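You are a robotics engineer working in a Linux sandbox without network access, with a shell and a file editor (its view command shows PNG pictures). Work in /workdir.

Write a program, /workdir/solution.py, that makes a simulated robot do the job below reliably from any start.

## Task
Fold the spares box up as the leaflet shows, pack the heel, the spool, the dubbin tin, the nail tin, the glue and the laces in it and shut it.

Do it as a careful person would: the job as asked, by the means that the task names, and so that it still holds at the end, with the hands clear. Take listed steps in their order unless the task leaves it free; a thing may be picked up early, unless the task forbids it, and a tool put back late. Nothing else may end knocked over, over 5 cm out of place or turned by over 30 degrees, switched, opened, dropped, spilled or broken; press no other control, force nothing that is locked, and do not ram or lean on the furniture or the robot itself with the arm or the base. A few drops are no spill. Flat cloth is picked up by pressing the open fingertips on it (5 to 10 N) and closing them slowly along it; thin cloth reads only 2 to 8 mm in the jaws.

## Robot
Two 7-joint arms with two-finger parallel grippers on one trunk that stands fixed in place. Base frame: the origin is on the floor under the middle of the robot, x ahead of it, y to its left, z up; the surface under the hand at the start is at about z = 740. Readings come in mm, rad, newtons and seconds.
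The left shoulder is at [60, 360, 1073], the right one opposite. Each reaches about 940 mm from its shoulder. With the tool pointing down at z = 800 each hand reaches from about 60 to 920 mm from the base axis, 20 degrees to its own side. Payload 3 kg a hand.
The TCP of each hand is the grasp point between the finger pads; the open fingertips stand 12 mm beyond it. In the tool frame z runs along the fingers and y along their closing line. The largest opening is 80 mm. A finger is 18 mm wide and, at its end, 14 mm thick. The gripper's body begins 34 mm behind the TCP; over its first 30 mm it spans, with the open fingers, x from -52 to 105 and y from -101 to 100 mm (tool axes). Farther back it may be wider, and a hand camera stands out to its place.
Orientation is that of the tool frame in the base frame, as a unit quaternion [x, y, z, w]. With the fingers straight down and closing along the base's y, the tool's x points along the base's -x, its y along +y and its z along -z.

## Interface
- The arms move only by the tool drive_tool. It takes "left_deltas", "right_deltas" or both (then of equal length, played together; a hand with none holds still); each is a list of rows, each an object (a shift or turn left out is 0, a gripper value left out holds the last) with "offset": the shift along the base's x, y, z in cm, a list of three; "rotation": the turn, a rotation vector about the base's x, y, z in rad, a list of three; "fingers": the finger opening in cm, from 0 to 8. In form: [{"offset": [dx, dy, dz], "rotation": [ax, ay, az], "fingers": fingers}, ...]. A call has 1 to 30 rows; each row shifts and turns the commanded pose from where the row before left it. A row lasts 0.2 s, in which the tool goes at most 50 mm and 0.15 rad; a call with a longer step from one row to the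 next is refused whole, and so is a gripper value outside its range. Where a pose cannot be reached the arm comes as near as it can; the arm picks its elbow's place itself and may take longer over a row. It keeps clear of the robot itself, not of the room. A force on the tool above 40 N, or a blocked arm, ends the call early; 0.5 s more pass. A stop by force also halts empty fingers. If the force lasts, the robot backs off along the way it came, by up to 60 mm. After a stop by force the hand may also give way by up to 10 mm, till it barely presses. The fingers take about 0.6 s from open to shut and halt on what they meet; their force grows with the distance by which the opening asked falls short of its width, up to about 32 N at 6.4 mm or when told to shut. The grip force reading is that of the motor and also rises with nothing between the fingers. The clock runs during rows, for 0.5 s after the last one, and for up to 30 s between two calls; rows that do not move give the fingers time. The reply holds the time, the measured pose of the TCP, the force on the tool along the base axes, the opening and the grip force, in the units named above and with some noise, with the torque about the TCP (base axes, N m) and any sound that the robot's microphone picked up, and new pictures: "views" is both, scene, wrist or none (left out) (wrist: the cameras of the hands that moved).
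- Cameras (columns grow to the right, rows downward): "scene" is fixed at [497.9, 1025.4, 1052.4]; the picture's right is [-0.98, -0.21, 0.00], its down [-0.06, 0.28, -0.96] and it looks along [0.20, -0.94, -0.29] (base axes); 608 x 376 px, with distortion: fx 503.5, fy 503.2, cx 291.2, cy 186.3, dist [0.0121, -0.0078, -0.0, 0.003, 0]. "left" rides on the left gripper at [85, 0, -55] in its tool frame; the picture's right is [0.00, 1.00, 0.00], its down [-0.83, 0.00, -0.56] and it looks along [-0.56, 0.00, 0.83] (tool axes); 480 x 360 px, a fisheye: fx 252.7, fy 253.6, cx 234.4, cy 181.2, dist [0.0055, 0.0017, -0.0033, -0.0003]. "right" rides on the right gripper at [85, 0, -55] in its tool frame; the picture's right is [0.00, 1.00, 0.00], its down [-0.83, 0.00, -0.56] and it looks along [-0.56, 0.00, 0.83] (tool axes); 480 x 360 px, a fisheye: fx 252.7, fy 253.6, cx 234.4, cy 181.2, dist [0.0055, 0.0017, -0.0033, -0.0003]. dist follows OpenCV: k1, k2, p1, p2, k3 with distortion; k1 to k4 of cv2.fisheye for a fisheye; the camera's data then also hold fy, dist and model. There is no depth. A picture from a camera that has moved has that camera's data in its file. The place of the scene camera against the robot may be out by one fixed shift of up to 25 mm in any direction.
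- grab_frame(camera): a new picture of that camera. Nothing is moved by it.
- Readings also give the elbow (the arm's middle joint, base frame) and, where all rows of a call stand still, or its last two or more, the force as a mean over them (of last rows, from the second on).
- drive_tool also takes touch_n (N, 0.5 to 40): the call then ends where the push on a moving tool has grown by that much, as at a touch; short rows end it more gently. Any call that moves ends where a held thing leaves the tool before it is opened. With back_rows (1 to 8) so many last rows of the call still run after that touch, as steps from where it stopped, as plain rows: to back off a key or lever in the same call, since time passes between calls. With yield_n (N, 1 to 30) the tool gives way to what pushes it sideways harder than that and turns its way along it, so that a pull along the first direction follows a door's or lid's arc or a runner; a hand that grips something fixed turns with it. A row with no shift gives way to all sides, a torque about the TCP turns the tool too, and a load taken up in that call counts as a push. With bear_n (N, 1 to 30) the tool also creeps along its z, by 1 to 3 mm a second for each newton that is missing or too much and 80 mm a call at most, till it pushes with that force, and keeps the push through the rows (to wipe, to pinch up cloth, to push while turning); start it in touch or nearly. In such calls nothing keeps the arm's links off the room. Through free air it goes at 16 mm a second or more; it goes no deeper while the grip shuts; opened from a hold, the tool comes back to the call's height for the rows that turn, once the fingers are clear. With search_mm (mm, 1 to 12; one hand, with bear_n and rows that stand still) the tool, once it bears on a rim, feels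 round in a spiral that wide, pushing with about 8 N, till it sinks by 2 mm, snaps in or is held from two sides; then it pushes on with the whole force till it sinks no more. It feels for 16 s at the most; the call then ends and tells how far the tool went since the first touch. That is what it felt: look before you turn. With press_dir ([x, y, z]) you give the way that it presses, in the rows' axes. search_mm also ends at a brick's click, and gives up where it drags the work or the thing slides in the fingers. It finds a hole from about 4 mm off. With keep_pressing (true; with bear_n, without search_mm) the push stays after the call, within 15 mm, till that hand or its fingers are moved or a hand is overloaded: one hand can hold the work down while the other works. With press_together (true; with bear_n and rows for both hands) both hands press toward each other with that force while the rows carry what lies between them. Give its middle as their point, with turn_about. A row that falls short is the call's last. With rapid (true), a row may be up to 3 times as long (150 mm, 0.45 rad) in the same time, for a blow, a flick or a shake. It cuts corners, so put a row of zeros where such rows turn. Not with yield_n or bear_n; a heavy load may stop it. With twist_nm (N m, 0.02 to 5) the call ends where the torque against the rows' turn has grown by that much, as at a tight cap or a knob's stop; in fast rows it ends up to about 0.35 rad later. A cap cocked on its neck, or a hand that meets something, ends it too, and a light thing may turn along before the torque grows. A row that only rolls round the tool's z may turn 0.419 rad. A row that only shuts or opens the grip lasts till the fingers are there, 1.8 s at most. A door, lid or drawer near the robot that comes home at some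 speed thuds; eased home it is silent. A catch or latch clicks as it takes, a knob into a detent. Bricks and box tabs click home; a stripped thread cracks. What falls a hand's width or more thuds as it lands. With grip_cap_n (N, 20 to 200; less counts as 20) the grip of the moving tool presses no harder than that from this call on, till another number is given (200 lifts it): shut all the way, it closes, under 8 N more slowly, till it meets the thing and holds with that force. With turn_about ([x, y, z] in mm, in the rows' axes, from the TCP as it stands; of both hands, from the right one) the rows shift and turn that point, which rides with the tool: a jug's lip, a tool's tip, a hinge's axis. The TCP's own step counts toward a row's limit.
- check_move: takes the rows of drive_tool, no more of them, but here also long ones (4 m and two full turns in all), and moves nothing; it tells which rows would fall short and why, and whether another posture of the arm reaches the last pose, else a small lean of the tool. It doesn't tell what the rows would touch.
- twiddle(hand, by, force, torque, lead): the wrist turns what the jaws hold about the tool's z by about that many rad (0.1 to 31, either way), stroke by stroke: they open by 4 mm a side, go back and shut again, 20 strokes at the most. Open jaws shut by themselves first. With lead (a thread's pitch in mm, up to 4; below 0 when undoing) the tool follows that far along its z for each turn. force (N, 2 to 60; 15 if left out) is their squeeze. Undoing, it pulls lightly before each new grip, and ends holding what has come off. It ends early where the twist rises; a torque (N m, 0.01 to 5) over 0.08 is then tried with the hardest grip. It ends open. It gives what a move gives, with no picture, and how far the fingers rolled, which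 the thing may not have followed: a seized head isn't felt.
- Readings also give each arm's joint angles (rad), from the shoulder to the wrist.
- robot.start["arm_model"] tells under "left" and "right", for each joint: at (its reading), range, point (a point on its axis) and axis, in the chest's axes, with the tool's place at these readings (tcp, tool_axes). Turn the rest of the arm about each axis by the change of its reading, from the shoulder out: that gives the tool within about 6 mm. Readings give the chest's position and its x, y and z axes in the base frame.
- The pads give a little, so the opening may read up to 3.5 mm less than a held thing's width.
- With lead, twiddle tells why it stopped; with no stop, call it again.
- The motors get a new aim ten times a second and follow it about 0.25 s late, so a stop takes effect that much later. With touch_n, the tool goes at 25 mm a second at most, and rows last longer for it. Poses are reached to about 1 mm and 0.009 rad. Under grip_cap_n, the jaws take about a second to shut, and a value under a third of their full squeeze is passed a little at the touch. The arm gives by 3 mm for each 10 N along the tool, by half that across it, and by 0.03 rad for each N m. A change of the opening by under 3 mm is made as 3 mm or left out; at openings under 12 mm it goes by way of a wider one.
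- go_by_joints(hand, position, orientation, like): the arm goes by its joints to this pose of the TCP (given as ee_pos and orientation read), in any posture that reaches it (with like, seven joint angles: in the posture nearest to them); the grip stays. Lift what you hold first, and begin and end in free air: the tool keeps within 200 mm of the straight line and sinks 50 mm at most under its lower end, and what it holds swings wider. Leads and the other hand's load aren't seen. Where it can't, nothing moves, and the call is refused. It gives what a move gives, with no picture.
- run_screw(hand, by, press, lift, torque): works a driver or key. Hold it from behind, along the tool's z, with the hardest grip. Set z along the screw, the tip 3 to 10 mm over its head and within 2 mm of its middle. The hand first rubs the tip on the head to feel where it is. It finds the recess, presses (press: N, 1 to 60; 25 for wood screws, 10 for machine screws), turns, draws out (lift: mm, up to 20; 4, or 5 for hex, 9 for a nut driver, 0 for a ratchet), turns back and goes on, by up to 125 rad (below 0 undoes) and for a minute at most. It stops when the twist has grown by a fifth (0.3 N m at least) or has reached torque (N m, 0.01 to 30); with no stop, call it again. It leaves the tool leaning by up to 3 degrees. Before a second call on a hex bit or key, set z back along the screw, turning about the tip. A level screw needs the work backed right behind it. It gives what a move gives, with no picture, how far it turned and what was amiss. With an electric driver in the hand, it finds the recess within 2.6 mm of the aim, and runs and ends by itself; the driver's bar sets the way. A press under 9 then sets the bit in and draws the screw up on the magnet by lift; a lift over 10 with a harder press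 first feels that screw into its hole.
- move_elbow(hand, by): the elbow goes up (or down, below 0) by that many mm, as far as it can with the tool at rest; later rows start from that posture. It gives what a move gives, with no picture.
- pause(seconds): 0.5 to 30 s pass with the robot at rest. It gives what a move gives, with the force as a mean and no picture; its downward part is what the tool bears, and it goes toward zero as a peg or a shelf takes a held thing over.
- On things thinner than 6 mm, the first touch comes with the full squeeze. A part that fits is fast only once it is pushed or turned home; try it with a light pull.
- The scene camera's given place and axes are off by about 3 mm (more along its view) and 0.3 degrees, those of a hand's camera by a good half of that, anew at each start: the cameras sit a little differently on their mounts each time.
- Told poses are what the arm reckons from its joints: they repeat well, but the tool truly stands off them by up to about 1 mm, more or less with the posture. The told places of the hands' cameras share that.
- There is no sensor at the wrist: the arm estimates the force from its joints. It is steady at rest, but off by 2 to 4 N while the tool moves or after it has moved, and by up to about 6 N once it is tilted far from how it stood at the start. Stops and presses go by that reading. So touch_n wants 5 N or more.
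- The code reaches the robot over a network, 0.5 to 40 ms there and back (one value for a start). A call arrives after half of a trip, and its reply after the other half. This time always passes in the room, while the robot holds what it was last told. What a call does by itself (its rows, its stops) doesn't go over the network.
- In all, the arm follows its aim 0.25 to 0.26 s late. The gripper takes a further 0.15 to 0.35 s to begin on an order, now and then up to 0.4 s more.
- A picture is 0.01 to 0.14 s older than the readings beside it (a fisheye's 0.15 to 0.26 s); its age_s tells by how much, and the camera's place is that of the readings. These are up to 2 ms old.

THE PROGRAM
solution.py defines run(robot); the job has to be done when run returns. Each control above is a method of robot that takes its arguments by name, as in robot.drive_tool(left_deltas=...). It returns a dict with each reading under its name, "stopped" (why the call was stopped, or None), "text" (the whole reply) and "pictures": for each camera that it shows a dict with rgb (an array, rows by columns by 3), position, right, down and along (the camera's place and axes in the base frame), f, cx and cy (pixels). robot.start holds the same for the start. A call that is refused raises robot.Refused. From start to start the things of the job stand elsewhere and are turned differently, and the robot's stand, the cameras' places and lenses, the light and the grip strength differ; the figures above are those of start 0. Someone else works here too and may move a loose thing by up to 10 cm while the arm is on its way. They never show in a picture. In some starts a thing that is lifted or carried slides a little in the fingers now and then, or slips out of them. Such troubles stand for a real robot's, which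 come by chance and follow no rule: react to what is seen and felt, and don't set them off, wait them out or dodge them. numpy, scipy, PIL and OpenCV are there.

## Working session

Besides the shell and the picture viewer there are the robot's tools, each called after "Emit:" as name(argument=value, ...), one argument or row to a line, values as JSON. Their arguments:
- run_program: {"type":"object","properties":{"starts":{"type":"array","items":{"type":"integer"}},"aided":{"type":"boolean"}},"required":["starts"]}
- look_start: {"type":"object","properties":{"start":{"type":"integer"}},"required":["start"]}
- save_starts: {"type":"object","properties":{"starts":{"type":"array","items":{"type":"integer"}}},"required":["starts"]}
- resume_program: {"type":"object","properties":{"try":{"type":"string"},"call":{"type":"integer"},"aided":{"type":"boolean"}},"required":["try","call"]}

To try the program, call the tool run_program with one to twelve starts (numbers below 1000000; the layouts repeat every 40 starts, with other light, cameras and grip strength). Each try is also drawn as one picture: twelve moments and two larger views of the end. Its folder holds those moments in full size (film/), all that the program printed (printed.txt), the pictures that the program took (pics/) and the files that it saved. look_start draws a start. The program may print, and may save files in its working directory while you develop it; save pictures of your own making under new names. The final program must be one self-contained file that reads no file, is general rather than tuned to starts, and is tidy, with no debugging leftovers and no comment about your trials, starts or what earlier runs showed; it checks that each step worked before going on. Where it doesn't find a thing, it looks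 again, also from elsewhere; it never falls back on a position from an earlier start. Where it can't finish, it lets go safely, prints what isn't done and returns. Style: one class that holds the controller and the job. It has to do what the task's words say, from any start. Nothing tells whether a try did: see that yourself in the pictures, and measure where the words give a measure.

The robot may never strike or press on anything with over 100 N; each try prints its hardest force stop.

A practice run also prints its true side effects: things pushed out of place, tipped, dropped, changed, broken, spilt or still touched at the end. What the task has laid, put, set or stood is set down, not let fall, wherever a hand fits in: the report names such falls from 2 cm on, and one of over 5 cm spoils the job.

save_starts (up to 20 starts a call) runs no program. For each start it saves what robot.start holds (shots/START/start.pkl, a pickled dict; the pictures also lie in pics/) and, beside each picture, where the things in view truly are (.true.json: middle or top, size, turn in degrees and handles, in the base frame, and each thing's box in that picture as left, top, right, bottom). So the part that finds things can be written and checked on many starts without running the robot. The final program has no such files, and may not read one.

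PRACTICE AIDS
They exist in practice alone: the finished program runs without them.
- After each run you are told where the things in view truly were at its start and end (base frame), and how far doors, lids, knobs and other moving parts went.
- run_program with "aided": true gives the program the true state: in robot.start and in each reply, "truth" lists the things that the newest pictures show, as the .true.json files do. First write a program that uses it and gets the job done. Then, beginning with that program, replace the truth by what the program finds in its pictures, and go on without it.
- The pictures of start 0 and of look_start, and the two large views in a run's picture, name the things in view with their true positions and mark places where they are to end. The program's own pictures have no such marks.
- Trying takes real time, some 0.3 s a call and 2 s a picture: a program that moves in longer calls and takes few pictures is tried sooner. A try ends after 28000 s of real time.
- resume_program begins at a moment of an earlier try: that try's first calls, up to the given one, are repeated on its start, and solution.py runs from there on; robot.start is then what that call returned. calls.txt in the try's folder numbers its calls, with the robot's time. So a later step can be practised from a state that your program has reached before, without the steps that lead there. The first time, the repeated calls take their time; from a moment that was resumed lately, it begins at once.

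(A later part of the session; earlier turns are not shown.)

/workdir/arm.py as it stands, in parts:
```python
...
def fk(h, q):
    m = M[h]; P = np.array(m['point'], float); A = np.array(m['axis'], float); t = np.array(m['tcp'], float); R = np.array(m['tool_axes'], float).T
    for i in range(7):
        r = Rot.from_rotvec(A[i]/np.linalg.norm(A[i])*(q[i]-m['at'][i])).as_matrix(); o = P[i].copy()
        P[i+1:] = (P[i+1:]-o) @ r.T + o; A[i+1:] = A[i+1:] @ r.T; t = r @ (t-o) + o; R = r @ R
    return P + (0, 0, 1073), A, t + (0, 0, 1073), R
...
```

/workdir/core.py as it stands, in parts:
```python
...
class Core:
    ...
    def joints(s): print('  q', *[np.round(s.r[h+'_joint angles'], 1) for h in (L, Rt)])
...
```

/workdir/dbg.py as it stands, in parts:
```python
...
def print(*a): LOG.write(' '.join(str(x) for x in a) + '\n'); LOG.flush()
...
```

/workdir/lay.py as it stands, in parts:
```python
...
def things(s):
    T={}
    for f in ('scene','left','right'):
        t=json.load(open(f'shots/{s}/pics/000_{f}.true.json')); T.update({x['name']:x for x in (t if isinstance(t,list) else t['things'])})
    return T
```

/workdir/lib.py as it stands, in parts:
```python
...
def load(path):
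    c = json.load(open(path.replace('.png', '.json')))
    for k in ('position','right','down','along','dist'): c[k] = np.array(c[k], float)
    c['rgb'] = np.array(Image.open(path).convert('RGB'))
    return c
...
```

```bash
cd /workdir && cat > jt.py <<'E'
import sys,re,ast
run=sys.argv[1]; a,b,st=(list(map(int,sys.argv[2:]))+[0,9999,1][len(sys.argv)-2:])
T={int(l.split()[0]):l for l in open(run+'/trace.txt')}
k=0
for l in open(run+'/joints.txt'):
    n,rest=l.split(' ',1); n=int(n)
    if a<=n<=b:
        k+=1
        if k%st and st>1: continue
        c,L,R=ast.literal_eval(re.sub(r'np\.\w+\(([^)]*)\)',r'\1',rest))
        print(n,T[n].split()[2][:16].ljust(16),'%4d'%c[0][0],'L',' '.join('%5.2f'%x for x in L),'R',' '.join('%5.2f'%x for x in R))
E
python3 jt.py runs/060_start34 0 345 9; python3 - <<'E'
import json
M=json.load(open('/workdir/runs/043_start20/model.json'))
for h in M: print(h,{k:v for k,v in M[h].items()})
E
```

```text
14 set_down:750      548 L  0.14 -0.15 -0.44  2.51 -0.08  0.77 -1.80 R  0.29  0.34 -0.01  2.62  0.03  0.18 -1.32
25 pick:740          413 L  0.14 -0.14 -0.44  2.51 -0.08  0.77 -1.80 R  0.45  0.56  0.04  2.08 -0.05  0.50 -1.04
36 pick:734          364 L  0.14 -0.15 -0.44  2.51 -0.08  0.77 -1.80 R  0.58  0.48  0.15  2.40 -0.28  0.27 -0.82
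46 photograph:526    319 L  0.14 -0.15 -0.44  2.51 -0.08  0.77 -1.80 R  0.35  0.62  0.30  1.75 -0.24  0.80 -0.81
56 set_down:755      578 L  0.14 -0.14 -0.44  2.51 -0.08  0.77 -1.80 R -0.04  0.80  0.26  1.44 -0.22  0.93 -1.30
68 clamp_ears:874     20 L -1.34 -0.65  2.10  2.88  1.75  0.60 -0.43 R  0.60  0.65  0.25  2.11 -0.23  0.39  0.53
79 clamp_ears:871     36 L -1.42 -0.61  2.14  2.86  1.77  0.56 -0.60 R  0.74  0.58  0.12  2.22  0.00  0.31  0.46
88 photograph:526    250 L -0.88 -0.20  0.91  2.50  0.22  0.78 -1.71 R  0.65  0.08 -0.12  2.25  0.01  0.82 -1.04
99 peel_ears:895      23 L -0.26  0.79  0.46  1.89 -0.50  0.56  0.49 R  0.71  0.91 -0.21  1.56  0.35  0.68  0.34
110 fold_ears:920     103 L -0.27  0.64  0.59  2.40  0.01  0.12 -1.38 R  0.83  0.39  0.08  2.47  0.69  0.16 -1.35
119 fold_ears:924     164 L -0.28  0.64  0.59  2.40  0.01  0.11 -1.38 R  0.96  0.18 -0.48  2.36  0.14  0.62 -0.41
130 fold_ears:922      73 L -0.39  0.26  0.79  2.86  0.46  0.03 -1.66 R  0.79  0.72 -0.01  1.94  0.85  0.32 -1.57
139 photograph:526    258 L -0.41 -0.13  0.43  2.50  0.08  0.77 -1.60 R  0.84  0.09 -0.31  2.25  0.04  0.81 -1.07
150 raise_side:943     34 L  0.18  0.81  0.15  1.58 -0.07  0.92  0.35 R  0.78  0.74  0.06  1.93  0.77  0.29 -1.48
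161 photograph:526    261 L -0.32 -0.12  0.34  2.49  0.06  0.77 -1.60 R  0.78  0.08 -0.25  2.25  0.03  0.82 -1.05
172 raise_side:943     62 L -0.11  0.61  0.47  2.30  0.40  0.19 -1.69 R  1.56  0.49 -0.49  2.39  0.27  0.25  0.86
183 raise_front:959   162 L  0.05  0.56  0.22  2.08 -0.29  0.49  0.52 R  2.44 -1.10 -2.15  2.31  0.30  0.11  1.19
193 withdraw:412      169 L -0.38  0.72  0.62  2.31 -0.29  0.17 -1.15 R  2.49 -0.51 -2.05  2.39  0.02  0.34  1.88
204 raise_front:957   167 L -1.73 -0.58  2.18  2.33  1.03  0.27 -0.38 R  2.35 -1.14 -2.16  2.37  0.08  0.06  1.35
214 withdraw:409       40 L -2.08 -0.70  2.47  2.19  1.40  0.73 -2.30 R  2.86 -0.72 -2.33  2.28 -0.15  0.13  2.07
225 close_sides:977    95 L -2.18 -0.72  2.42  1.95  0.62  1.12 -1.70 R  2.81 -0.87 -1.95  2.32 -1.64  0.96  0.40
235 roll_front:996    -10 L -2.43 -0.52  2.84  2.36  0.50  0.32 -1.60 R  2.78 -1.39 -1.79  1.83 -1.46  1.30  1.43
246 close_sides:976   126 L -2.19 -0.72  2.42  1.95  0.62  1.12 -1.71 R  2.34 -1.38 -1.42  2.11 -1.33  1.60 -0.24
255 roll_front:996      4 L -2.46 -0.52  2.86  2.36  0.48  0.31 -1.59 R  2.71 -1.41 -1.81  1.89 -1.47  1.19  1.42
264 roll_front:1003     5 L -2.46 -0.52  2.86  2.36  0.49  0.31 -1.60 R  2.82 -1.37 -1.88  1.81 -1.46  1.31  1.43
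273 roll_front:1010    11 L -2.46 -0.52  2.86  2.36  0.49  0.31 -1.60 R  2.73 -1.34 -1.79  1.88 -1.40  1.30  1.41
284 loosen_lid:1039   431 L -2.16  0.32  2.07  2.40 -0.36  0.93 -1.43 R  2.27 -1.44 -1.88  2.20 -1.56  1.02  1.26
293 let_front_go:102  384 L -1.36  0.72  0.99  2.45 -0.07  0.52 -1.92 R  2.36 -1.27 -1.68  2.17 -1.38  1.32  1.33
304 fold_tuck:1063     54 L -2.23 -0.78  2.48  1.99  0.70  0.99 -0.20 R  1.72  0.95 -0.64  1.74  0.36  0.50  1.02
316 withdraw:410       36 L -2.44 -1.12  2.31  1.28  0.76  1.52 -0.19 R  0.36  0.61  0.51  1.97  0.06  0.40  2.00
328 withdraw:409       16 L -2.38 -1.16  2.31  1.40  0.82  1.42 -0.23 R  0.44  0.53  0.39  2.00  0.17  0.50  1.68
340 withdraw:412       92 L -2.42 -1.01  2.20  1.33  0.71  1.62 -0.25 R  0.41  0.51  0.39  2.00  0.14  0.55  1.57
left {'at': [0.2433, 0.26442, 0.12898, 1.69594, -0.03665, 1.18316, 0.3817], 'range': [[-2.86234, 2.86234], [-1.72788, 1.72788], [-2.86234, 2.86234], [0.10472, 3.03687], [-2.86234, 2.86234], [-0.57596, 3.12414], [-3.64774, 2.07694]], 'point': [[60.0, 360.0, 0.0], [60.0, 360.0, 0.0], [140.2, 340.1, 305.0], [214.3, 310.8, 283.6], [574.3, 169.6, 214.9], [574.3, 169.6, 214.9], [656.0, 136.9, 108.0]], 'axis': [[0.0, 0.0, -1.0], [0.2408, 0.9706, 0.0], [-0.2537, 0.063, -0.9652], [0.3593, 0.9326, -0.0336], [-0.8594, 0.3447, 0.3777], [0.3724, 0.9281, 0.0004], [-0.0005, -0.0002, 1.0]], 'slides': [False, False, False, False, False, False, False], 'tcp': [656.1, 136.9, 8.0], 'tool_axes': [[-1.0, -0.0002, -0.0005], [-0.0002, 1.0, 0.0002], [0.0005, 0.0002, -1.0]]}
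right {'at': [0.07208, -0.17872, 0.07889, 2.54888, 0.02007, 0.77056, 0.13561], 'range': [[-2.86234, 2.86234], [-1.72788, 1.72788], [-2.86234, 2.86234], [0.10472, 3.03687], [-2.86234, 2.86234], [-0.57596, 3.12414], [-3.64774, 2.07694]], 'point': [[60.0, -360.0, 0.0], [60.0, -360.0, 0.0], [4.0, -364.0, 311.0], [84.2, -351.7, 325.6], [407.8, -306.0, 107.6], [407.8, -306.0, 107.6], [495.0, -294.2, 0.7]], 'axis': [[0.0, 0.0, 1.0], [-0.072, 0.9974, 0.0], [-0.1773, -0.0128, 0.9841], [-0.1491, 0.9887, -0.014], [0.6904, 0.0939, -0.7173], [-0.1348, 0.9909, 0.0], [0.0004, 0.0001, -1.0]], 'slides': [False, False, False, False, False, False, False], 'tcp': [495.0, -294.2, -99.3], 'tool_axes': [[-1.0, 0.0004, -0.0004], [0.0004, 1.0, 0.0001], [0.0004, 0.0001, -1.0]]}
```

```bash
cd /workdir && for s in 060_start0 060_start20 060_start22 056_start30; do echo "== $s"; grep -m1 -B0 -A1 "STEP lock" runs/$s/log.txt | head -1; grep -B1 "STEP lock" runs/$s/log.txt | head -1; grep -E "roll_front|close_sides" runs/$s/trace.txt | head -30 | cut -c1-130 | sed 's/stopped in row/row/; s/(right hand): the held thing left.*/LEFT/; s/roll_front:[0-9]*//; s/close_sides:[0-9]*/cs/' | tail -n +3; done
```

```text
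== 060_start0
STEP lock the front wall 175
175 340s box 564 117 -0.5 err -0.4 -1.0 -0.5 n211 m0.17 FW=46(46) WT=5(4) NS=44 NFE=87(86) NBE=95 FS=49 FFE=85(86) FBE=94
178 347 cs l [23.7 84.5 59.5] F[ 2. -1.  4.] w0.0 | r [-103.5  -85.    78.3] F[-0.  1.  6.] w0.0  
179 349 cs l [ 9.3 84.3 47.9] F[ 1. -1.  7.] w0.0 | r [-87.4 -85.3  74.7] F[2. 1. 7.] w0.0  
180 352 cs l [ 0.  84.7 17.8] F[ 1. -2. 10.] w0.0 | r [-71.5 -85.1  67.7] F[1. 1. 7.] w0.0  
181 354 cs l [ 0.3 84.2 17.7] F[-3.  0. 19.] w0.0  
182 355 cs r [-81.5 -86.4  89. ] F[-0.  1. -2.] w0.0  
183 356 cs r [ -60.  -207.2  125.5] F[-0. -1. -2.] w0.0  
184 359  r [   0.5 -219.1   72.8] F[-0.  0. -1.] w50.4  
185 366  r [ -0.9 -68.3  72.8] F[-0. -1.  1.] w56.3  
186 368  r [ -0.9 -64.7  60.1] F[ 2. -0.  4.] w52.9  
187 370  r [  0.  -72.2  45.6] F[ 2.  0. -2.] w29.1 row 10 LEFT
188 372  r [  0.2 -75.4  45.1] F[-1.  1. -3.] w23.8 row 6 LEFT
189 374  r [  2.  -76.1  38.3] F[ 1.  2. -2.] w21.8 row 3 LEFT
190 374  r [  1.4 -76.3  37.2] F[2. 4. 4.] w21.6  
191 376  r [  0.7 -77.2  37. ] F[1. 7. 1.] w19.9  
192 378  r [  0.6 -80.   37.6] F[2. 9. 0.] w16.8  
193 379  r [  0.6 -80.2  37.6] F[1. 6. 2.] w16.5  
194 381  r [  0.5 -82.1  38.2] F[-2. -1.  5.] w13.2  
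195 384  r [  0.6 -80.1  38.3] F[-1.  2.  9.] w14.3  
196 386  r [  0.8 -82.5  38.2] F[-1. -1.  5.] w9.0  
197 387  r [  0.8 -82.5  38.2] F[2. 4. 5.] w9.0  
198 389  r [  0.8 -82.5  38.1] F[ 1.  3. -2.] w9.0 row 7 (right hand): the force on the tool changed 
199 390  r [  0.1 -84.6  37. ] F[ 1.  0. -2.] w40.0  
200 391  r [  0.  -84.7  87.4] F[ 1.  0. -4.] w40.0  
201 393  r [ -0.1 -84.8  87.7] F[ 0.  0. -3.] w0.0  
202 394  r [ -0.6 -82.4  76. ] F[ 1.  0. -1.] w0.0  
203 396  r [ -0.5 -82.2  69.8] F[-6. -5. 14.] w0.0  
204 397  r [  -1.2 -202.4  161.6] F[-1.  0. -1.] w0.0  
== 060_start20
STEP lock the front wall 149
149 318s box 558 115 -4.0 err 0.5 0.8 0.0 n239 m0.31 FW=46(47) WT=10(8) NS=47 NFE=85 NBE=93 FS=50 FFE=85(85) FBE=95
152 325 cs l [23.2 86.5 59.2] F[1. 1. 3.] w0.0 | r [-103.5  -81.9   77. ] F[-0. -2.  5.] w0.0  
153 327 cs l [ 7.9 86.7 48.1] F[1. 2. 5.] w0.0 | r [-88.4 -81.9  72.9] F[-1. -0.  4.] w0.0  
154 330 cs l [-1.  86.7 17.7] F[1. 0. 6.] w0.0 | r [-72.3 -81.3  66.7] F[-3. -0.  5.] w0.0  
155 332 cs l [-0.8 86.6 17.6] F[-6.  0. 20.] w0.0  
156 333 cs r [-82.2 -82.5  88. ] F[ 2. -2. -1.] w0.0  
157 335 cs r [ -60.5 -203.7  124.5] F[ 1. -1. -2.] w0.0  
158 337  r [  -0.4 -215.5   72.3] F[ 2. -1. -2.] w50.3  
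159 344  r [ -0.4 -65.2  72.7] F[ 1. -6.  3.] w55.9  
160 345  r [ -0.2 -62.   61.6] F[-0. -6.  6.] w53.3  
161 348  r [  1.3 -69.9  45.5] F[ 2. -2.  9.] w28.9  
162 350  r [  1.5 -72.2  44. ] F[ 1.  2. -1.] w23.3 row 3 LEFT
163 351  r [  1.6 -73.6  41.9] F[0. 1. 1.] w22.9 row 3 LEFT
164 352  r [  0.6 -73.9  38. ] F[2. 4. 7.] w21.5  
165 354  r [  0.4 -75.9  38.2] F[3. 5. 5.] w18.9  
166 356  r [ -0.  -78.8  38.9] F[2. 9. 6.] w15.2  
167 357  r [ -0.  -79.2  38.9] F[-0.  5.  6.] w14.1  
168 358  r [  0.2 -80.5  39.2] F[1. 7. 7.] w11.8  
169 362  r [  0.6 -80.2  38.9] F[-1. -0.  8.] w9.6  
170 363  r [  0.6 -80.5  38.8] F[0. 4. 9.] w8.9  
171 365  r [  0.6 -80.5  38.8] F[-3. -2.  3.] w8.9 row 7 (right hand): the force on the tool changed 
172 368  r [  0.1 -80.3  39.4] F[-1.  0. -1.] w40.0  
173 369  r [  0.7 -80.7  88.2] F[ 2. -3. -3.] w40.0  
174 371  r [  0.5 -80.7  88.4] F[ 2. -3. -3.] w0.0  
175 372  r [  0.2 -80.6  75.2] F[ 2. -1. -2.] w0.0  
176 373  r [  0.4 -79.9  67.9] F[-3. -5. 12.] w0.0  
177 376  r [   1.1 -199.5  161.7] F[ 0. -2. -2.] w0.0  
182 385 cs l [40.1 85.1 65.3] F[2. 1. 1.] w0.0  
183 387 cs r [-119.1  -83.    80.9] F[-1.  0.  0.] w0.0  
== 060_start22
STEP lock the front wall 175
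175 358s box 439 120 1.0 err 1.5 -0.1 0.0 n214 m0.28 FW=47(47) WT=5(5) NS=48 NFE=84 NBE=95 FS=49 FFE=83(86) FBE=94(94)
178 366 cs l [23.8 85.9 59.6] F[ 1. -2.  6.] w0.0 | r [-103.3  -82.7   77.9] F[1. 0. 4.] w0.0  
179 368 cs l [ 8.7 86.1 48.4] F[1. 0. 6.] w0.0 | r [-87.9 -83.2  73.7] F[-1.  0.  3.] w0.0  
180 371 cs l [ 0.4 86.  18.6] F[ 3.  1. 13.] w0.0 | r [-72.5 -82.9  67.6] F[-2.  2.  6.] w0.0  
181 372 cs l [ 0.5 85.9 18.5] F[ 1.  1. 20.] w0.0  
182 373 cs r [-81.7 -84.9  89.6] F[ 2. -0. -2.] w0.0  
183 375 cs r [ -61.1 -205.7  125.3] F[ 1. -0. -2.] w0.0  
184 378  r [   0.4 -217.9   72.9] F[-0. -0. -1.] w49.6  
185 384  r [ -0.8 -66.3  72.7] F[-1. -3.  2.] w55.4  
186 385  r [ -0.3 -63.8  60. ] F[ 1. -1.  3.] w55.7  
187 388  r [  0.3 -71.6  47.7] F[-1. -2. 16.] w30.9  
188 390  r [  0.3 -75.   48.1] F[-1. -2. 30.] w23.7  
189 391  r [  0.1 -78.   41.7] F[ 1.  2. 12.] w18.9  
190 393  r [  0.2 -79.7  41.3] F[ 2.  3. 11.] w17.4  
191 394  r [  0.3 -79.7  41.3] F[ 1.  5. 11.] w17.0  
192 395  r [  0.3 -81.6  41.6] F[-1. -3. 13.] w15.4  
193 398  r [  0.1 -78.5  41.5] F[ 1. -4. 16.] w17.3  
194 400  r [  0.3 -80.3  41.9] F[ 1. -3. 13.] w12.0  
195 402  r [  0.3 -82.3  41.4] F[ 3.  5. 12.] w11.5  
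196 404  r [  0.1 -81.3  40.4] F[ 1. -3. 11.] w10.9  
197 406  r [ -0.  -82.1  39.8] F[4. 3. 7.] w9.0  
198 407  r [ -0.  -82.1  39.8] F[4. 3. 7.] w9.0  
199 409  r [ -0.4 -82.2  39.8] F[ 4.  4. -1.] w9.0 row 7 (right hand): the force on the tool changed 
200 411  r [ -1.2 -83.7  39.6] F[ 1. -0.  0.] w40.0  
201 412  r [ -0.3 -83.2  89.6] F[ 1.  1. -2.] w40.0  
202 414  r [ -0.5 -83.2  89.7] F[ 1.  1. -2.] w0.0  
203 415  r [ -0.2 -80.7  76.3] F[ 1.  0. -1.] w0.0  
204 417  r [ -0.5 -80.1  68.4] F[-4. -1. 16.] w0.0  click, click
205 419  r [   0.1 -201.   161. ] F[ 1.  1. -2.] w0.0  
== 056_start30
STEP lock the front wall 175
175 329s box 526 111 2.4 err 0.3 -0.5 0.4 n250 m0.16 FW=46(47) WT=7(15) IW=38(6) NS=49 NFE=83(86) NBE=101 FS=51 FFE=85(86) FBE=94
178 336 cs l [24.1 85.9 59.2] F[ 2. -2.  0.] w0.0 | r [-103.3  -83.7   77.3] F[-2. -2. 10.] w0.0  
179 339 cs l [ 8.3 86.  48. ] F[ 3. -0.  1.] w0.0 | r [-87.3 -83.9  72.9] F[-3. -1.  8.] w0.0  
180 342 cs l [-0.8 85.4 17.9] F[1. 0. 7.] w0.0 | r [-73.3 -82.9  66.9] F[-8. -0. 12.] w0.0  
181 343 cs l [-0.7 85.  17.8] F[-1.  1. 20.] w0.0  
182 345 cs r [-81.5 -83.6  88.3] F[-1. -2.  1.] w0.0  
183 346 cs r [-102.   -83.6  147.9] F[-2. -0. -0.] w0.0  
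184 350  r [   0.5 -201.6   71.3] F[-1. -2.  1.] w50.4  
185 356  r [  2.2 -63.2  60. ] F[-2. -3.  7.] w52.4  
186 359  r [  2.2 -71.9  45.1] F[-1. -4. 13.] w29.2  
187 361  r [  2.3 -75.   37.9] F[ 1. -1.  9.] w22.2  
188 362  r [  2.  -76.6  37.4] F[0. 3. 9.] w20.2  
189 363  r [  2.1 -78.1  37.7] F[2. 7. 5.] w18.4  
190 364  r [  2.1 -78.2  37.7] F[2. 7. 5.] w18.4  
191 366  r [  1.9 -80.4  38.4] F[-2. -4.  7.] w15.6  
192 369  r [  2.2 -78.2  39.6] F[-5. -6. 14.] w16.8  
193 371  r [  2.3 -81.   39.9] F[-4. -8. 15.] w9.6  
194 373  r [  2.3 -81.5  39.8] F[ 1. -1. 11.] w9.0  
195 374  r [  1.9 -81.7  39.3] F[2. 1. 0.] w9.2 row 7 (right hand): the force on the tool changed by as m
196 376  r [  1.6 -83.2  39.4] F[-1. -0.  1.] w40.2  
197 377  r [  0.5 -83.4  89.3] F[-1. -0.  1.] w40.2  
198 379  r [  1.  -83.5  89. ] F[-1. -1.  1.] w0.0  
199 380  r [ -0.9 -82.   76. ] F[-1. -2.  1.] w0.0  
200 382  r [ -0.7 -80.8  69.5] F[-6. -3. 18.] w0.0  click, click
201 384  r [  -1.4 -201.6  161.3] F[-1.  0.  1.] w0.0  
```

```bash
cd /workdir && cat lay.py; python3 - <<'E'
from lay import things
import numpy as np
rows=[]
for s in range(40):
    T=things(s); T={t['name']:t for t in T} if isinstance(T,list) else T
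    l=T['leaflet']; b=T['spares box']
    rows.append((round(l['centre'][0]-96),s,round(l['centre'][1]),round(l['yaw']),round(b['centre'][0]),round(b['centre'][1]),round(b['yaw'])))
for r in sorted(rows): print(r,end=' ')
E
for s in 20 22 34; do echo "== $s"; grep -E "clamp_ears|peel_ears" runs/060_start$s/trace.txt | cut -c1-120 | sed 's/w[45][0-9.]*//g' | awk -v s=$s '(s==20&&$1>36&&$1<50)||(s==22&&$1>35&&$1<48)||(s==34&&$1>61&&$1<74)' | tail -8; done
```

```text
import json,numpy as np
def things(s):
    T={}
    for f in ('scene','left','right'):
        t=json.load(open(f'shots/{s}/pics/000_{f}.true.json')); T.update({x['name']:x for x in (t if isinstance(t,list) else t['things'])})
    return T
== 20
41 70 clamp_ears:874 l [144.5 118.8  15.6] F[2. 5. 2.]  | r [ 144.4 -118.6   15.4] F[ 2. -6. -2.]   
42 72 clamp_ears:874 l [144.6 118.7  15.5] F[ 1. 10.  2.]  | r [ 145.3 -117.9   15.4] F[  2. -10.  -1.]   
43 73 clamp_ears:874 l [144.8 118.2  15.7] F[ 1. 13.  2.]  | r [ 145.6 -117.6   15.3] F[  1. -14.  -1.]   
44 74 clamp_ears:874 l [145.3 118.   15.6] F[ 1. 15.  3.]  | r [ 145.6 -117.7   15.3] F[  1. -14.  -1.]   
45 75 peel_ears:895 l [145.6 117.3  18.7] F[ 0. 13.  0.]  | r [ 145.7 -118.    17.1] F[  1. -15.  -2.]   
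46 79 peel_ears:899 l [ 53.7 182.6  19.6] F[-0. 13.  0.]  | r [ 55.8 -52.5  17.4] F[  1. -14.  -1.]   
47 85 peel_ears:903 l [144.1  99.2  46.6] F[ 2. -1.  0.]  | r [144.3 -99.6  46.6] F[ 1. -3. -2.]   
48 86 peel_ears:904 l [143.8 126.2  46.9] F[ 1. -0. -0.]  | r [ 144.4 -126.5   46.4] F[ 1.  0. -3.]   
== 22
39 62 clamp_ears:871 l [-144.4  123.4   15. ] F[1. 1. 2.]  | r [-143.6 -123.6   14.9] F[ 1.  0. -1.]   
40 63 clamp_ears:874 l [-143.9  117.6   15. ] F[1. 5. 2.]  | r [-143.1 -118.4   14.8] F[ 0. -5. -0.]   
41 65 clamp_ears:874 l [-144.4  116.8   15.3] F[ 2. 12.  2.]  | r [-142.6 -117.6   14.6] F[ -2. -10.   2.]   
42 66 clamp_ears:874 l [-144.5  116.6   15.3] F[ 2. 14.  2.]  | r [-142.6 -117.3   14.5] F[ -0. -14.   2.]   
43 67 peel_ears:895 l [-145.   116.2   18.6] F[ 2. 15.  2.]  | r [-142.9 -117.1   17.1] F[ -0. -15.  -0.]   
44 71 peel_ears:899 l [-184.4   16.    18.8] F[ 4. 16.  2.]  | r [-228.2 -213.2   17.3] F[ -1. -13.  -1.]   
45 78 peel_ears:903 l [-144.5   99.8   46.8] F[ 1. -0.  2.]  | r [-143.5 -100.7   46.6] F[ 0.  1. -2.]   
46 79 peel_ears:904 l [-144.6  128.7   47.2] F[0. 1. 2.]  | r [-142.8 -128.6   47.4] F[-0.  1. -1.]   
== 34
65 99 clamp_ears:871 l [-144.3  123.7   15.9] F[ 1. -0.  1.]  | r [-144.6 -123.6   15. ] F[ 1.  1. -1.]   
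66 101 clamp_ears:874 l [-143.9  117.5   16. ] F[ 0.  4. -1.]  | r [-144.2 -117.9   15.2] F[-0. -4.  1.]   
67 102 clamp_ears:874 l [-143.9  116.5   16.1] F[ 0. 11. -0.]  | r [-144.2 -117.8   15.1] F[ -0. -10.   1.]   
68 103 clamp_ears:874 l [-143.9  116.5   16.2] F[ 0. 13. -0.]  | r [-143.3 -117.3   14.9] F[  0. -14.   2.]   
69 104 peel_ears:895 l [-143.7  116.    19.3] F[ 1. 13. -1.]  | r [-143.6 -117.3   17.9] F[  1. -12.   1.]   
70 110 peel_ears:899 l [-121.7   29.4   19.2] F[-1.  1. -1.]  | r [-226.7 -166.6   18.4] F[1. 1. 1.]   
71 116 peel_ears:903 l [-143.5   99.9   48.2] F[ 0.  0. -1.]  | r [-144.2 -100.9   47.1] F[-0.  1. -0.]   
72 117 peel_ears:904 l [-144.   127.9   48.2] F[ 0. -1. -0.]  | r [-144.3 -128.6   47.2] F[1. 2. 0.]   Traceback (most recent call last):
  File "<stdin>", line 6, in <module>
KeyError: 'leaflet'
```

```bash
cd /workdir && awk '$1>=94&&$1<=100' runs/060_start22/trace.txt | cut -c1-150; echo; awk '$1>=155&&$1<=158' runs/060_start34/trace.txt | cut -c1-150; echo; awk '$1>=141&&$1<=149' runs/060_start35/trace.txt | cut -c1-150; python3 jt.py runs/060_start35 142 146; grep spot runs/060_start35/log.txt | tail -9 | cut -c1-90; sed -n '/^145 /p;/^144 /p' runs/060_start35/calls.txt | cut -c1-300
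```

```text
94 176 hold_down:859 r [  0.2 -33.3  24.3] F[ 0. -0. -0.] w0.0  
95 178 hold_down:860 r [  0.7 -33.7  17.2] F[ 1.  0. -1.] w0.0 stopped in row 4 (right hand): the force on the tool changed 
96 179 hold_down:861 r [  0.9 -33.4  16.9] F[-2. -3. 16.] w0.0  
97 182 fold_ears:919 l [-133.2  158.7   19.1] F[0. 0. 2.] w0.0  
98 185 fold_ears:920 l [-132.6  103.9   52.4] F[1. 0. 1.] w0.0  
99 188 fold_ears:921 l [-130.9   56.6   31.5] F[ 1. -0.  2.] w0.0 stopped in row 9 (right hand): the force on the tool passed  
100 190 withdraw:409 l [-131.    56.7   31.7] F[ 1. -0.  2.] w9.9  

156 302 hold_down:859 l [24.9 37.7 24.1] F[-0. -1.  1.] w0.0  
157 303 hold_down:860 l [24.5 37.9 17.5] F[-0. -1.  1.] w4.0 stopped in row 4 (left hand): the force on the tool passed i 
158 305 withdraw:409 l [24.5 38.2 17.4] F[-0. -1.  1.] w13.9  

142 285 raise_front:954 l [104.   80.9  51.7] F[ 1. -1.  1.] w30.0  
143 286 raise_front:955 l [103.8  80.9  51.7] F[ 1. -1.  1.] w2.8  
144 289 raise_front:956 l [ 69.9  77.8 134.3] F[1. 0. 0.] w2.8  
145 296 raise_front:957 r [  -0.6 -221.    24.5] F[ 1. -3. -4.] w10.0 stopped in row 28 (right hand): the force on the tool passed 
146 297 withdraw:409 r [  -0.6 -220.7   24.5] F[ 1. -3. -4.] w20.0  
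147 299 withdraw:410 r [  -0.  -266.2   63.3] F[ 2. -2. -2.] w20.0  
148 300 withdraw:412 r [  -0.2 -306.1  150.1] F[-0. -1. -4.] w20.0  
149 307 photograph:526 l [ 14.6 240.  231.5] F[2. 0. 2.] w2.8 | r [ -12.  -199.2  230. ] F[ 2. -2. -1.] w0.0  
142 raise_front:954   148 L  0.44  0.67 -0.19  1.88  0.20  0.61  0.20 R  1.29  0.29 -0.83  2.08  0.28  0.88 -1.27
143 raise_front:955   147 L  0.44  0.67 -0.19  1.88  0.20  0.61  0.20 R  1.29  0.29 -0.83  2.08  0.28  0.88 -1.27
144 raise_front:956   153 L  0.77  0.41 -0.46  2.27 -0.03  0.19  0.46 R  1.29  0.29 -0.83  2.08  0.28  0.88 -1.27
145 raise_front:957   165 L  0.77  0.41 -0.46  2.26 -0.03  0.19  0.46 R  0.88  0.82 -0.65  2.02  1.70  1.23  0.59
146 withdraw:409      164 L  0.77  0.41 -0.46  2.26 -0.03  0.19  0.46 R  0.88  0.82 -0.65  2.02  1.70  1.23  0.59
  6 spot dubbin tin 0.09 1.00 0.09 0.07 [ 685.3 -164.8] err [ 1.3 -0.8] 74
  6 spot nail tin 0.08 0.10 1.00 0.05 [ 840.2 -143.3] err [ 2.2 -1.3] -69
  6 spot spool 0.03 1.00 0.03 0.45 [ 718.8 -295. ] err [ 1.8 -1. ] -26
  8 spot dubbin tin 0.05 [ 685.  -165.2] err [ 1.  -1.2] 67
  19 spot dubbin tin 0.06 [ 687.  -347.6] err [ 2.  -0.6] 54
  21 spot nail tin 0.05 [ 838.5 -141.6] err [0.5 0.4] -71
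  32 spot nail tin 0.05 [ 813.  -352.7] err [ 1.  -0.7] 36
  34 spot heel 0.06 [659.5 -83.2] err [ 0.5 -4.2] 4
  45 spot heel 0.05 [ 588.5 -347.1] err [-0.5 -2.1] 3
144 289.2 s drive_tool
145 295.7 s drive_tool
```

```bash
cd /workdir && grep -h "passed" runs/05[6-9]*/trace.txt runs/060*/trace.txt | cut -c1-125; python3 - <<'E'
from lay import things
import numpy as np
rows=[]
for s in range(40):
    T=things(s)
    l=T.get('leaflet'); b=T['spares box']
    rows.append((round(l['centre'][0]-96) if l else 0,s,round(b['centre'][0]),round(b['centre'][1]),round(b['yaw'])))
for r in sorted(rows): print(r,end=' ')
E
```

```text
20 31 run:1165 r [   1.1 -170.3   33.4] F[ 0. -1. -0.] w50.3 stopped in row 3 (left hand): the force on the tool passed its l
193 410 roll_front:998 r [  0.2 -59.   74.2] F[ 1. -3.  3.] w44.8 stopped in row 3 (right hand): the force on the tool passed
215 453 roll_front:998 r [  2.4 -62.7  67.9] F[ 0. -2.  1.] w42.2 stopped in row 7 (right hand): the force on the tool passed
99 188 fold_ears:921 l [-130.9   56.6   31.5] F[ 1. -0.  2.] w0.0 stopped in row 9 (right hand): the force on the tool passed
157 303 hold_down:860 l [24.5 37.9 17.5] F[-0. -1.  1.] w4.0 stopped in row 4 (left hand): the force on the tool passed i 
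235 470 roll_front:996 r [  3.  -59.1  78.4] F[ 1. -2.  2.] w54.3 stopped in row 3 (right hand): the force on the tool passed
145 296 raise_front:957 r [  -0.6 -221.    24.5] F[ 1. -3. -4.] w10.0 stopped in row 28 (right hand): the force on the tool p
(0, 0, 654, 224, -6) (0, 1, 683, 195, 14) (0, 2, 638, 190, -3) (0, 3, 567, 226, 7) (0, 4, 564, 179, 9) (0, 5, 629, 131, -20) (0, 6, 614, 285, 8) (0, 7, 684, 288, -8) (0, 8, 594, 320, 35) (0, 9, 539, 170, -9) (0, 10, 665, 183, -12) (0, 11, 550, 210, 6) (0, 12, 694, 210, 8) (0, 13, 622, 129, -13) (0, 14, 535, 218, 18) (0, 15, 613, 236, 6) (0, 17, 630, 200, -3) (0, 18, 613, 248, 20) (0, 19, 543, 214, 27) (0, 20, 645, 107, -8) (0, 21, 633, 287, -7) (0, 23, 653, 227, -13) (0, 24, 652, 199, -18) (0, 26, 590, 222, 25) (0, 27, 529, 229, -5) (0, 28, 589, 115, -1) (0, 29, 565, 246, -28) (0, 30, 512, 126, 11) (0, 31, 592, 272, -1) (0, 32, 637, 309, -23) (0, 33, 515, 254, 22) (0, 35, 679, 185, 39) (0, 36, 647, 155, -11) (0, 37, 570, 224, 17) (0, 38, 507, 212, 1) (0, 39, 605, 193, 0) (682, 22, 475, 246, 11) (754, 34, 494, 253, 28) (808, 25, 547, 175, 4) (831, 16, 568, 99, 14) 
```

View /workdir/runs/060_start35/film.png

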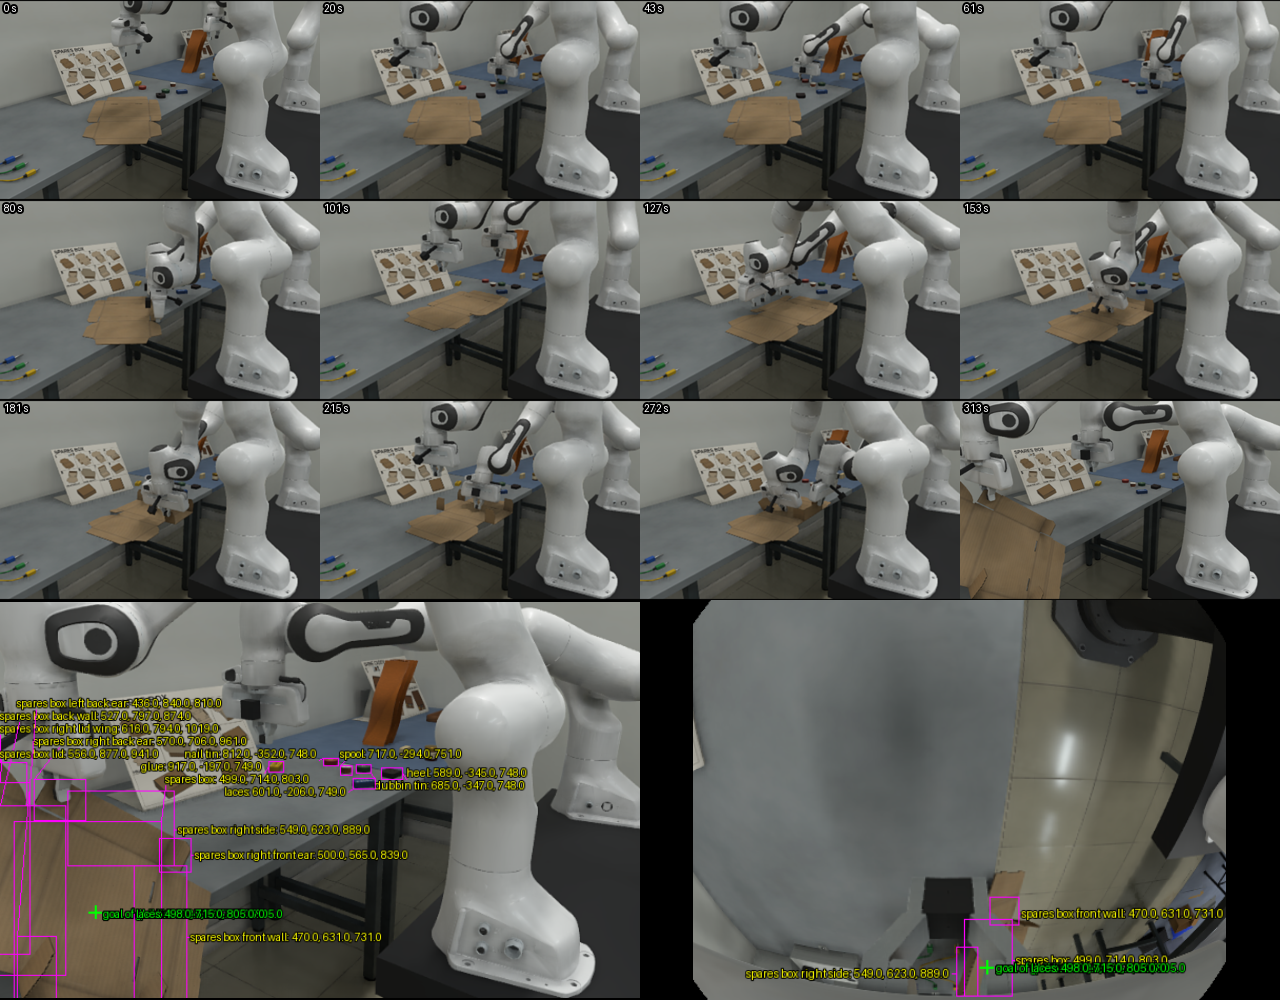

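```bash
cd /workdir && grep -h "While" runs/060_start35/log.txt runs/060_start34/log.txt runs/060_start22/log.txt | cut -c1-260 | grep -v short; grep laces runs/060_start35/log.txt | head -3| cut -c1-100; cat runs/060_start35/printed.txt | tail -5 | cut -c1-600; grep -B1 "STEP raise the front" runs/060_start35/log.txt | head -1; python3 - <<'E'
import arm, numpy as np
np.set_printoptions(precision=0,suppress=True)
P,A,t,R=arm.fk('right',[0.88,0.82,-0.65,2.02,1.70,1.23,0.59]); print(P-(0,0,740),t-(0,0,740)); print(R.round(2).tolist())
from lay import things
print({k:(v['centre'],v.get('yaw'),v.get('size')) for k,v in things(35).items() if 'box' not in k})
E
```

```text
While trying to raise the front wall: stopped in row 28 (right hand): the force on the tool passed its limit at 40 N (the readings are from after the stop); the commanded pose is now the measured one
While trying to raise the near side: stopped in row 4 (left hand): the force on the tool passed its limit at 40 N (the readings are from after the stop); the commanded pose is now the measured one
While trying to lock the front wall: stopped in row 3 (right hand): the force on the tool passed its limit at 44 N (the readings are from after the stop) (hand on the other arm); the commanded pose is now the measured one
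While trying to fold the back ears: stopped in row 9 (right hand): the force on the tool passed its limit at 40 N (the readings are from after the stop); the commanded pose is now the measured one
  6 spot laces 0.05 1.00 0.05 0.18 [ 601.6 -206.4] err [ 0.6 -0.4] 0
Stopped: the left hand fell short of its pose. Not done: fold the box, pack the heel, pack the glue,
141 281s box 569 112 3.5 err 0.2 -0.7 0.5 n230 m0.21 NS=49 NFE=85(85) NBE=94 FS=49 FFE=85(85) FBE=96
[[  60. -360.  333.]
 [  60. -360.  333.]
 [ 207. -182.  549.]
 [ 274. -179.  501.]
 [ 541. -219.  215.]
 [ 541. -219.  215.]
 [ 586. -181.   90.]] [ 581. -105.   26.]
[[-0.03, 1.0, -0.06], [0.64, 0.06, 0.76], [0.76, -0.01, -0.64]]
{'heel': ([659.0, -79.0, 748.0], -49.0, [53.0, 50.0, 16.0]), 'spool': ([717.0, -294.0, 751.0], -154.0, [36.0, 36.0, 22.0]), 'dubbin tin': ([684.0, -164.0, 748.0], -52.0, [47.0, 47.0, 17.0]), 'nail tin': ([838.0, -142.0, 748.0], 103.0, [47.0, 47.0, 17.0]), 'glue': ([917.0, -197.0, 749.0], -66.0, [60.0, 30.0, 18.0]), 'laces': ([601.0, -206.0, 749.0], 51.0, [60.0, 30.0, 18.0])}
```

```bash
cd /workdir && grep -E "^(208|224) " runs/060_start0/log.txt; grep -E "^(2[67][0-9]) " runs/060_start34/log.txt; awk '$1>=255&&$1<=276' runs/060_start34/trace.txt | cut -c1-100 | sed 's/roll_front:[0-9]*//'; python3 - <<'E'
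import pickle
s=pickle.load(open('/workdir/shots/0/start.pkl','rb')); print([k for k in s])
E
python3 - <<'E'
import ast,re
for run,rng in (('060_start0',(184,204)),):
    for l in open('/workdir/runs/%s/joints.txt'%run):
        n,rest=l.split(' ',1)
        if rng[0]<=int(n)<=rng[1] and int(n)%2: print(n, ast.literal_eval(re.sub(r'np\.\w+\(([^)]*)\)',r'\1',rest))[0])
E
```

```text
208 403s box 564 117 -0.2 err -0.9 -0.9 -0.2 n212 m0.27 FW=85(90) WT=80(70) IW=99(107) NS=89 NFE=90(90) NBE=93 FS=89 FFE=90(90) FBE=93
224 443s box 561 -3 -0.4 err -1.3 -1.8 0.6 n215 m0.29 FW=90(90) WT=80(70) IW=99(109) BW=17 NS=89 NFE=90(90) NBE=93 FS=89 FFE=90(90) FBE=93
255 510  r [ -0.9 -66.6  72.5] F[-1. -4.  4.] w55.4  
256 511  r [ -0.9 -63.   61.6] F[2. 0. 5.] w55.6  
257 514  r [ -0.8 -72.5  43.8] F[3. 1. 1.] w28.6 stopped in row 10 (right hand): the h
258 515  r [ -0.2 -75.   43.6] F[1. 2. 1.] w21.0 stopped in row 4 (right hand): the h
259 517  r [  0.3 -75.2  40.6] F[-0.  1. 16.] w20.6  
260 518  r [  0.1 -76.8  39.9] F[ 0.  5. 11.] w18.9  
261 520  r [ -0.1 -78.4  40.6] F[ 1. 10. 11.] w17.2  
262 521  r [ -0.2 -78.6  40.6] F[ 1.  9. 11.] w17.1  
263 522  r [  0.1 -80.6  41. ] F[ 1.  1. 11.] w14.8  
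264 525  r [ -0.3 -77.8  40.2] F[-0. -1. 15.] w16.6  
265 527  r [  0.3 -80.2  40. ] F[-2. -3. 15.] w11.1  
266 529  r [  0.1 -81.6  39.3] F[2. 8. 9.] w10.3  
267 532  r [  0.1 -81.1  38.4] F[ 1. -0. 10.] w10.0  click, click
268 533  r [ -0.  -81.5  38.3] F[1. 4. 8.] w9.3  
269 534  r [ -0.  -81.5  38.3] F[1. 4. 8.] w9.3  
270 536  r [ -0.  -81.5  38.2] F[1. 2. 1.] w9.3 stopped in row 7 (right hand): the fo
271 538  r [  0.1 -82.8  37.7] F[1. 0. 0.] w40.4  
272 539  r [  0.4 -83.9  87.9] F[ 1.  1. -0.] w40.4  
273 541  r [ -0.1 -83.7  88.1] F[ 0.  0. -0.] w0.0  
274 542  r [ -0.6 -81.4  76.2] F[-2.  3.  0.] w0.0  
275 544  r [  0.3 -81.5  68.8] F[-2. -2. 18.] w0.0  
276 545  r [  -0.7 -202.1  162. ] F[ 0.  1. -0.] w0.0  
['stopped', 'text', 'time_s', 'left_ee_pos', 'left_orientation', 'left_ft_force', 'left_wrist_torque', 'left_width', 'left_gripper_force', 'left_joint angles', 'left_elbow', 'right_ee_pos', 'right_orientation', 'right_ft_force', 'right_wrist_torque', 'right_width', 'right_gripper_force', 'right_joint angles', 'right_elbow', 'chest position', 'chest axes', 'pictures', 'arm_model']
185 [(1, 'j7', 'hand'), (22, 'l6', 'bulge')]
187 [(-4, 'j7', 'hand'), (11, 'hand', 'hand')]
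189 [(2, 'j7', 'hand'), (14, 'hand', 'hand')]
191 [(6, 'j7', 'hand'), (19, 'hand', 'hand')]
193 [(10, 'j7', 'hand'), (26, 'hand', 'hand')]
195 [(4, 'j7', 'hand'), (14, 'hand', 'hand')]
197 [(9, 'j7', 'hand'), (23, 'hand', 'hand')]
199 [(11, 'j7', 'hand'), (24, 'hand', 'hand')]
201 [(10, 'j7', 'hand'), (23, 'l6', 'bulge')]
203 [(21, 'j7', 'hand'), (36, 'l6', 'hand')]
```

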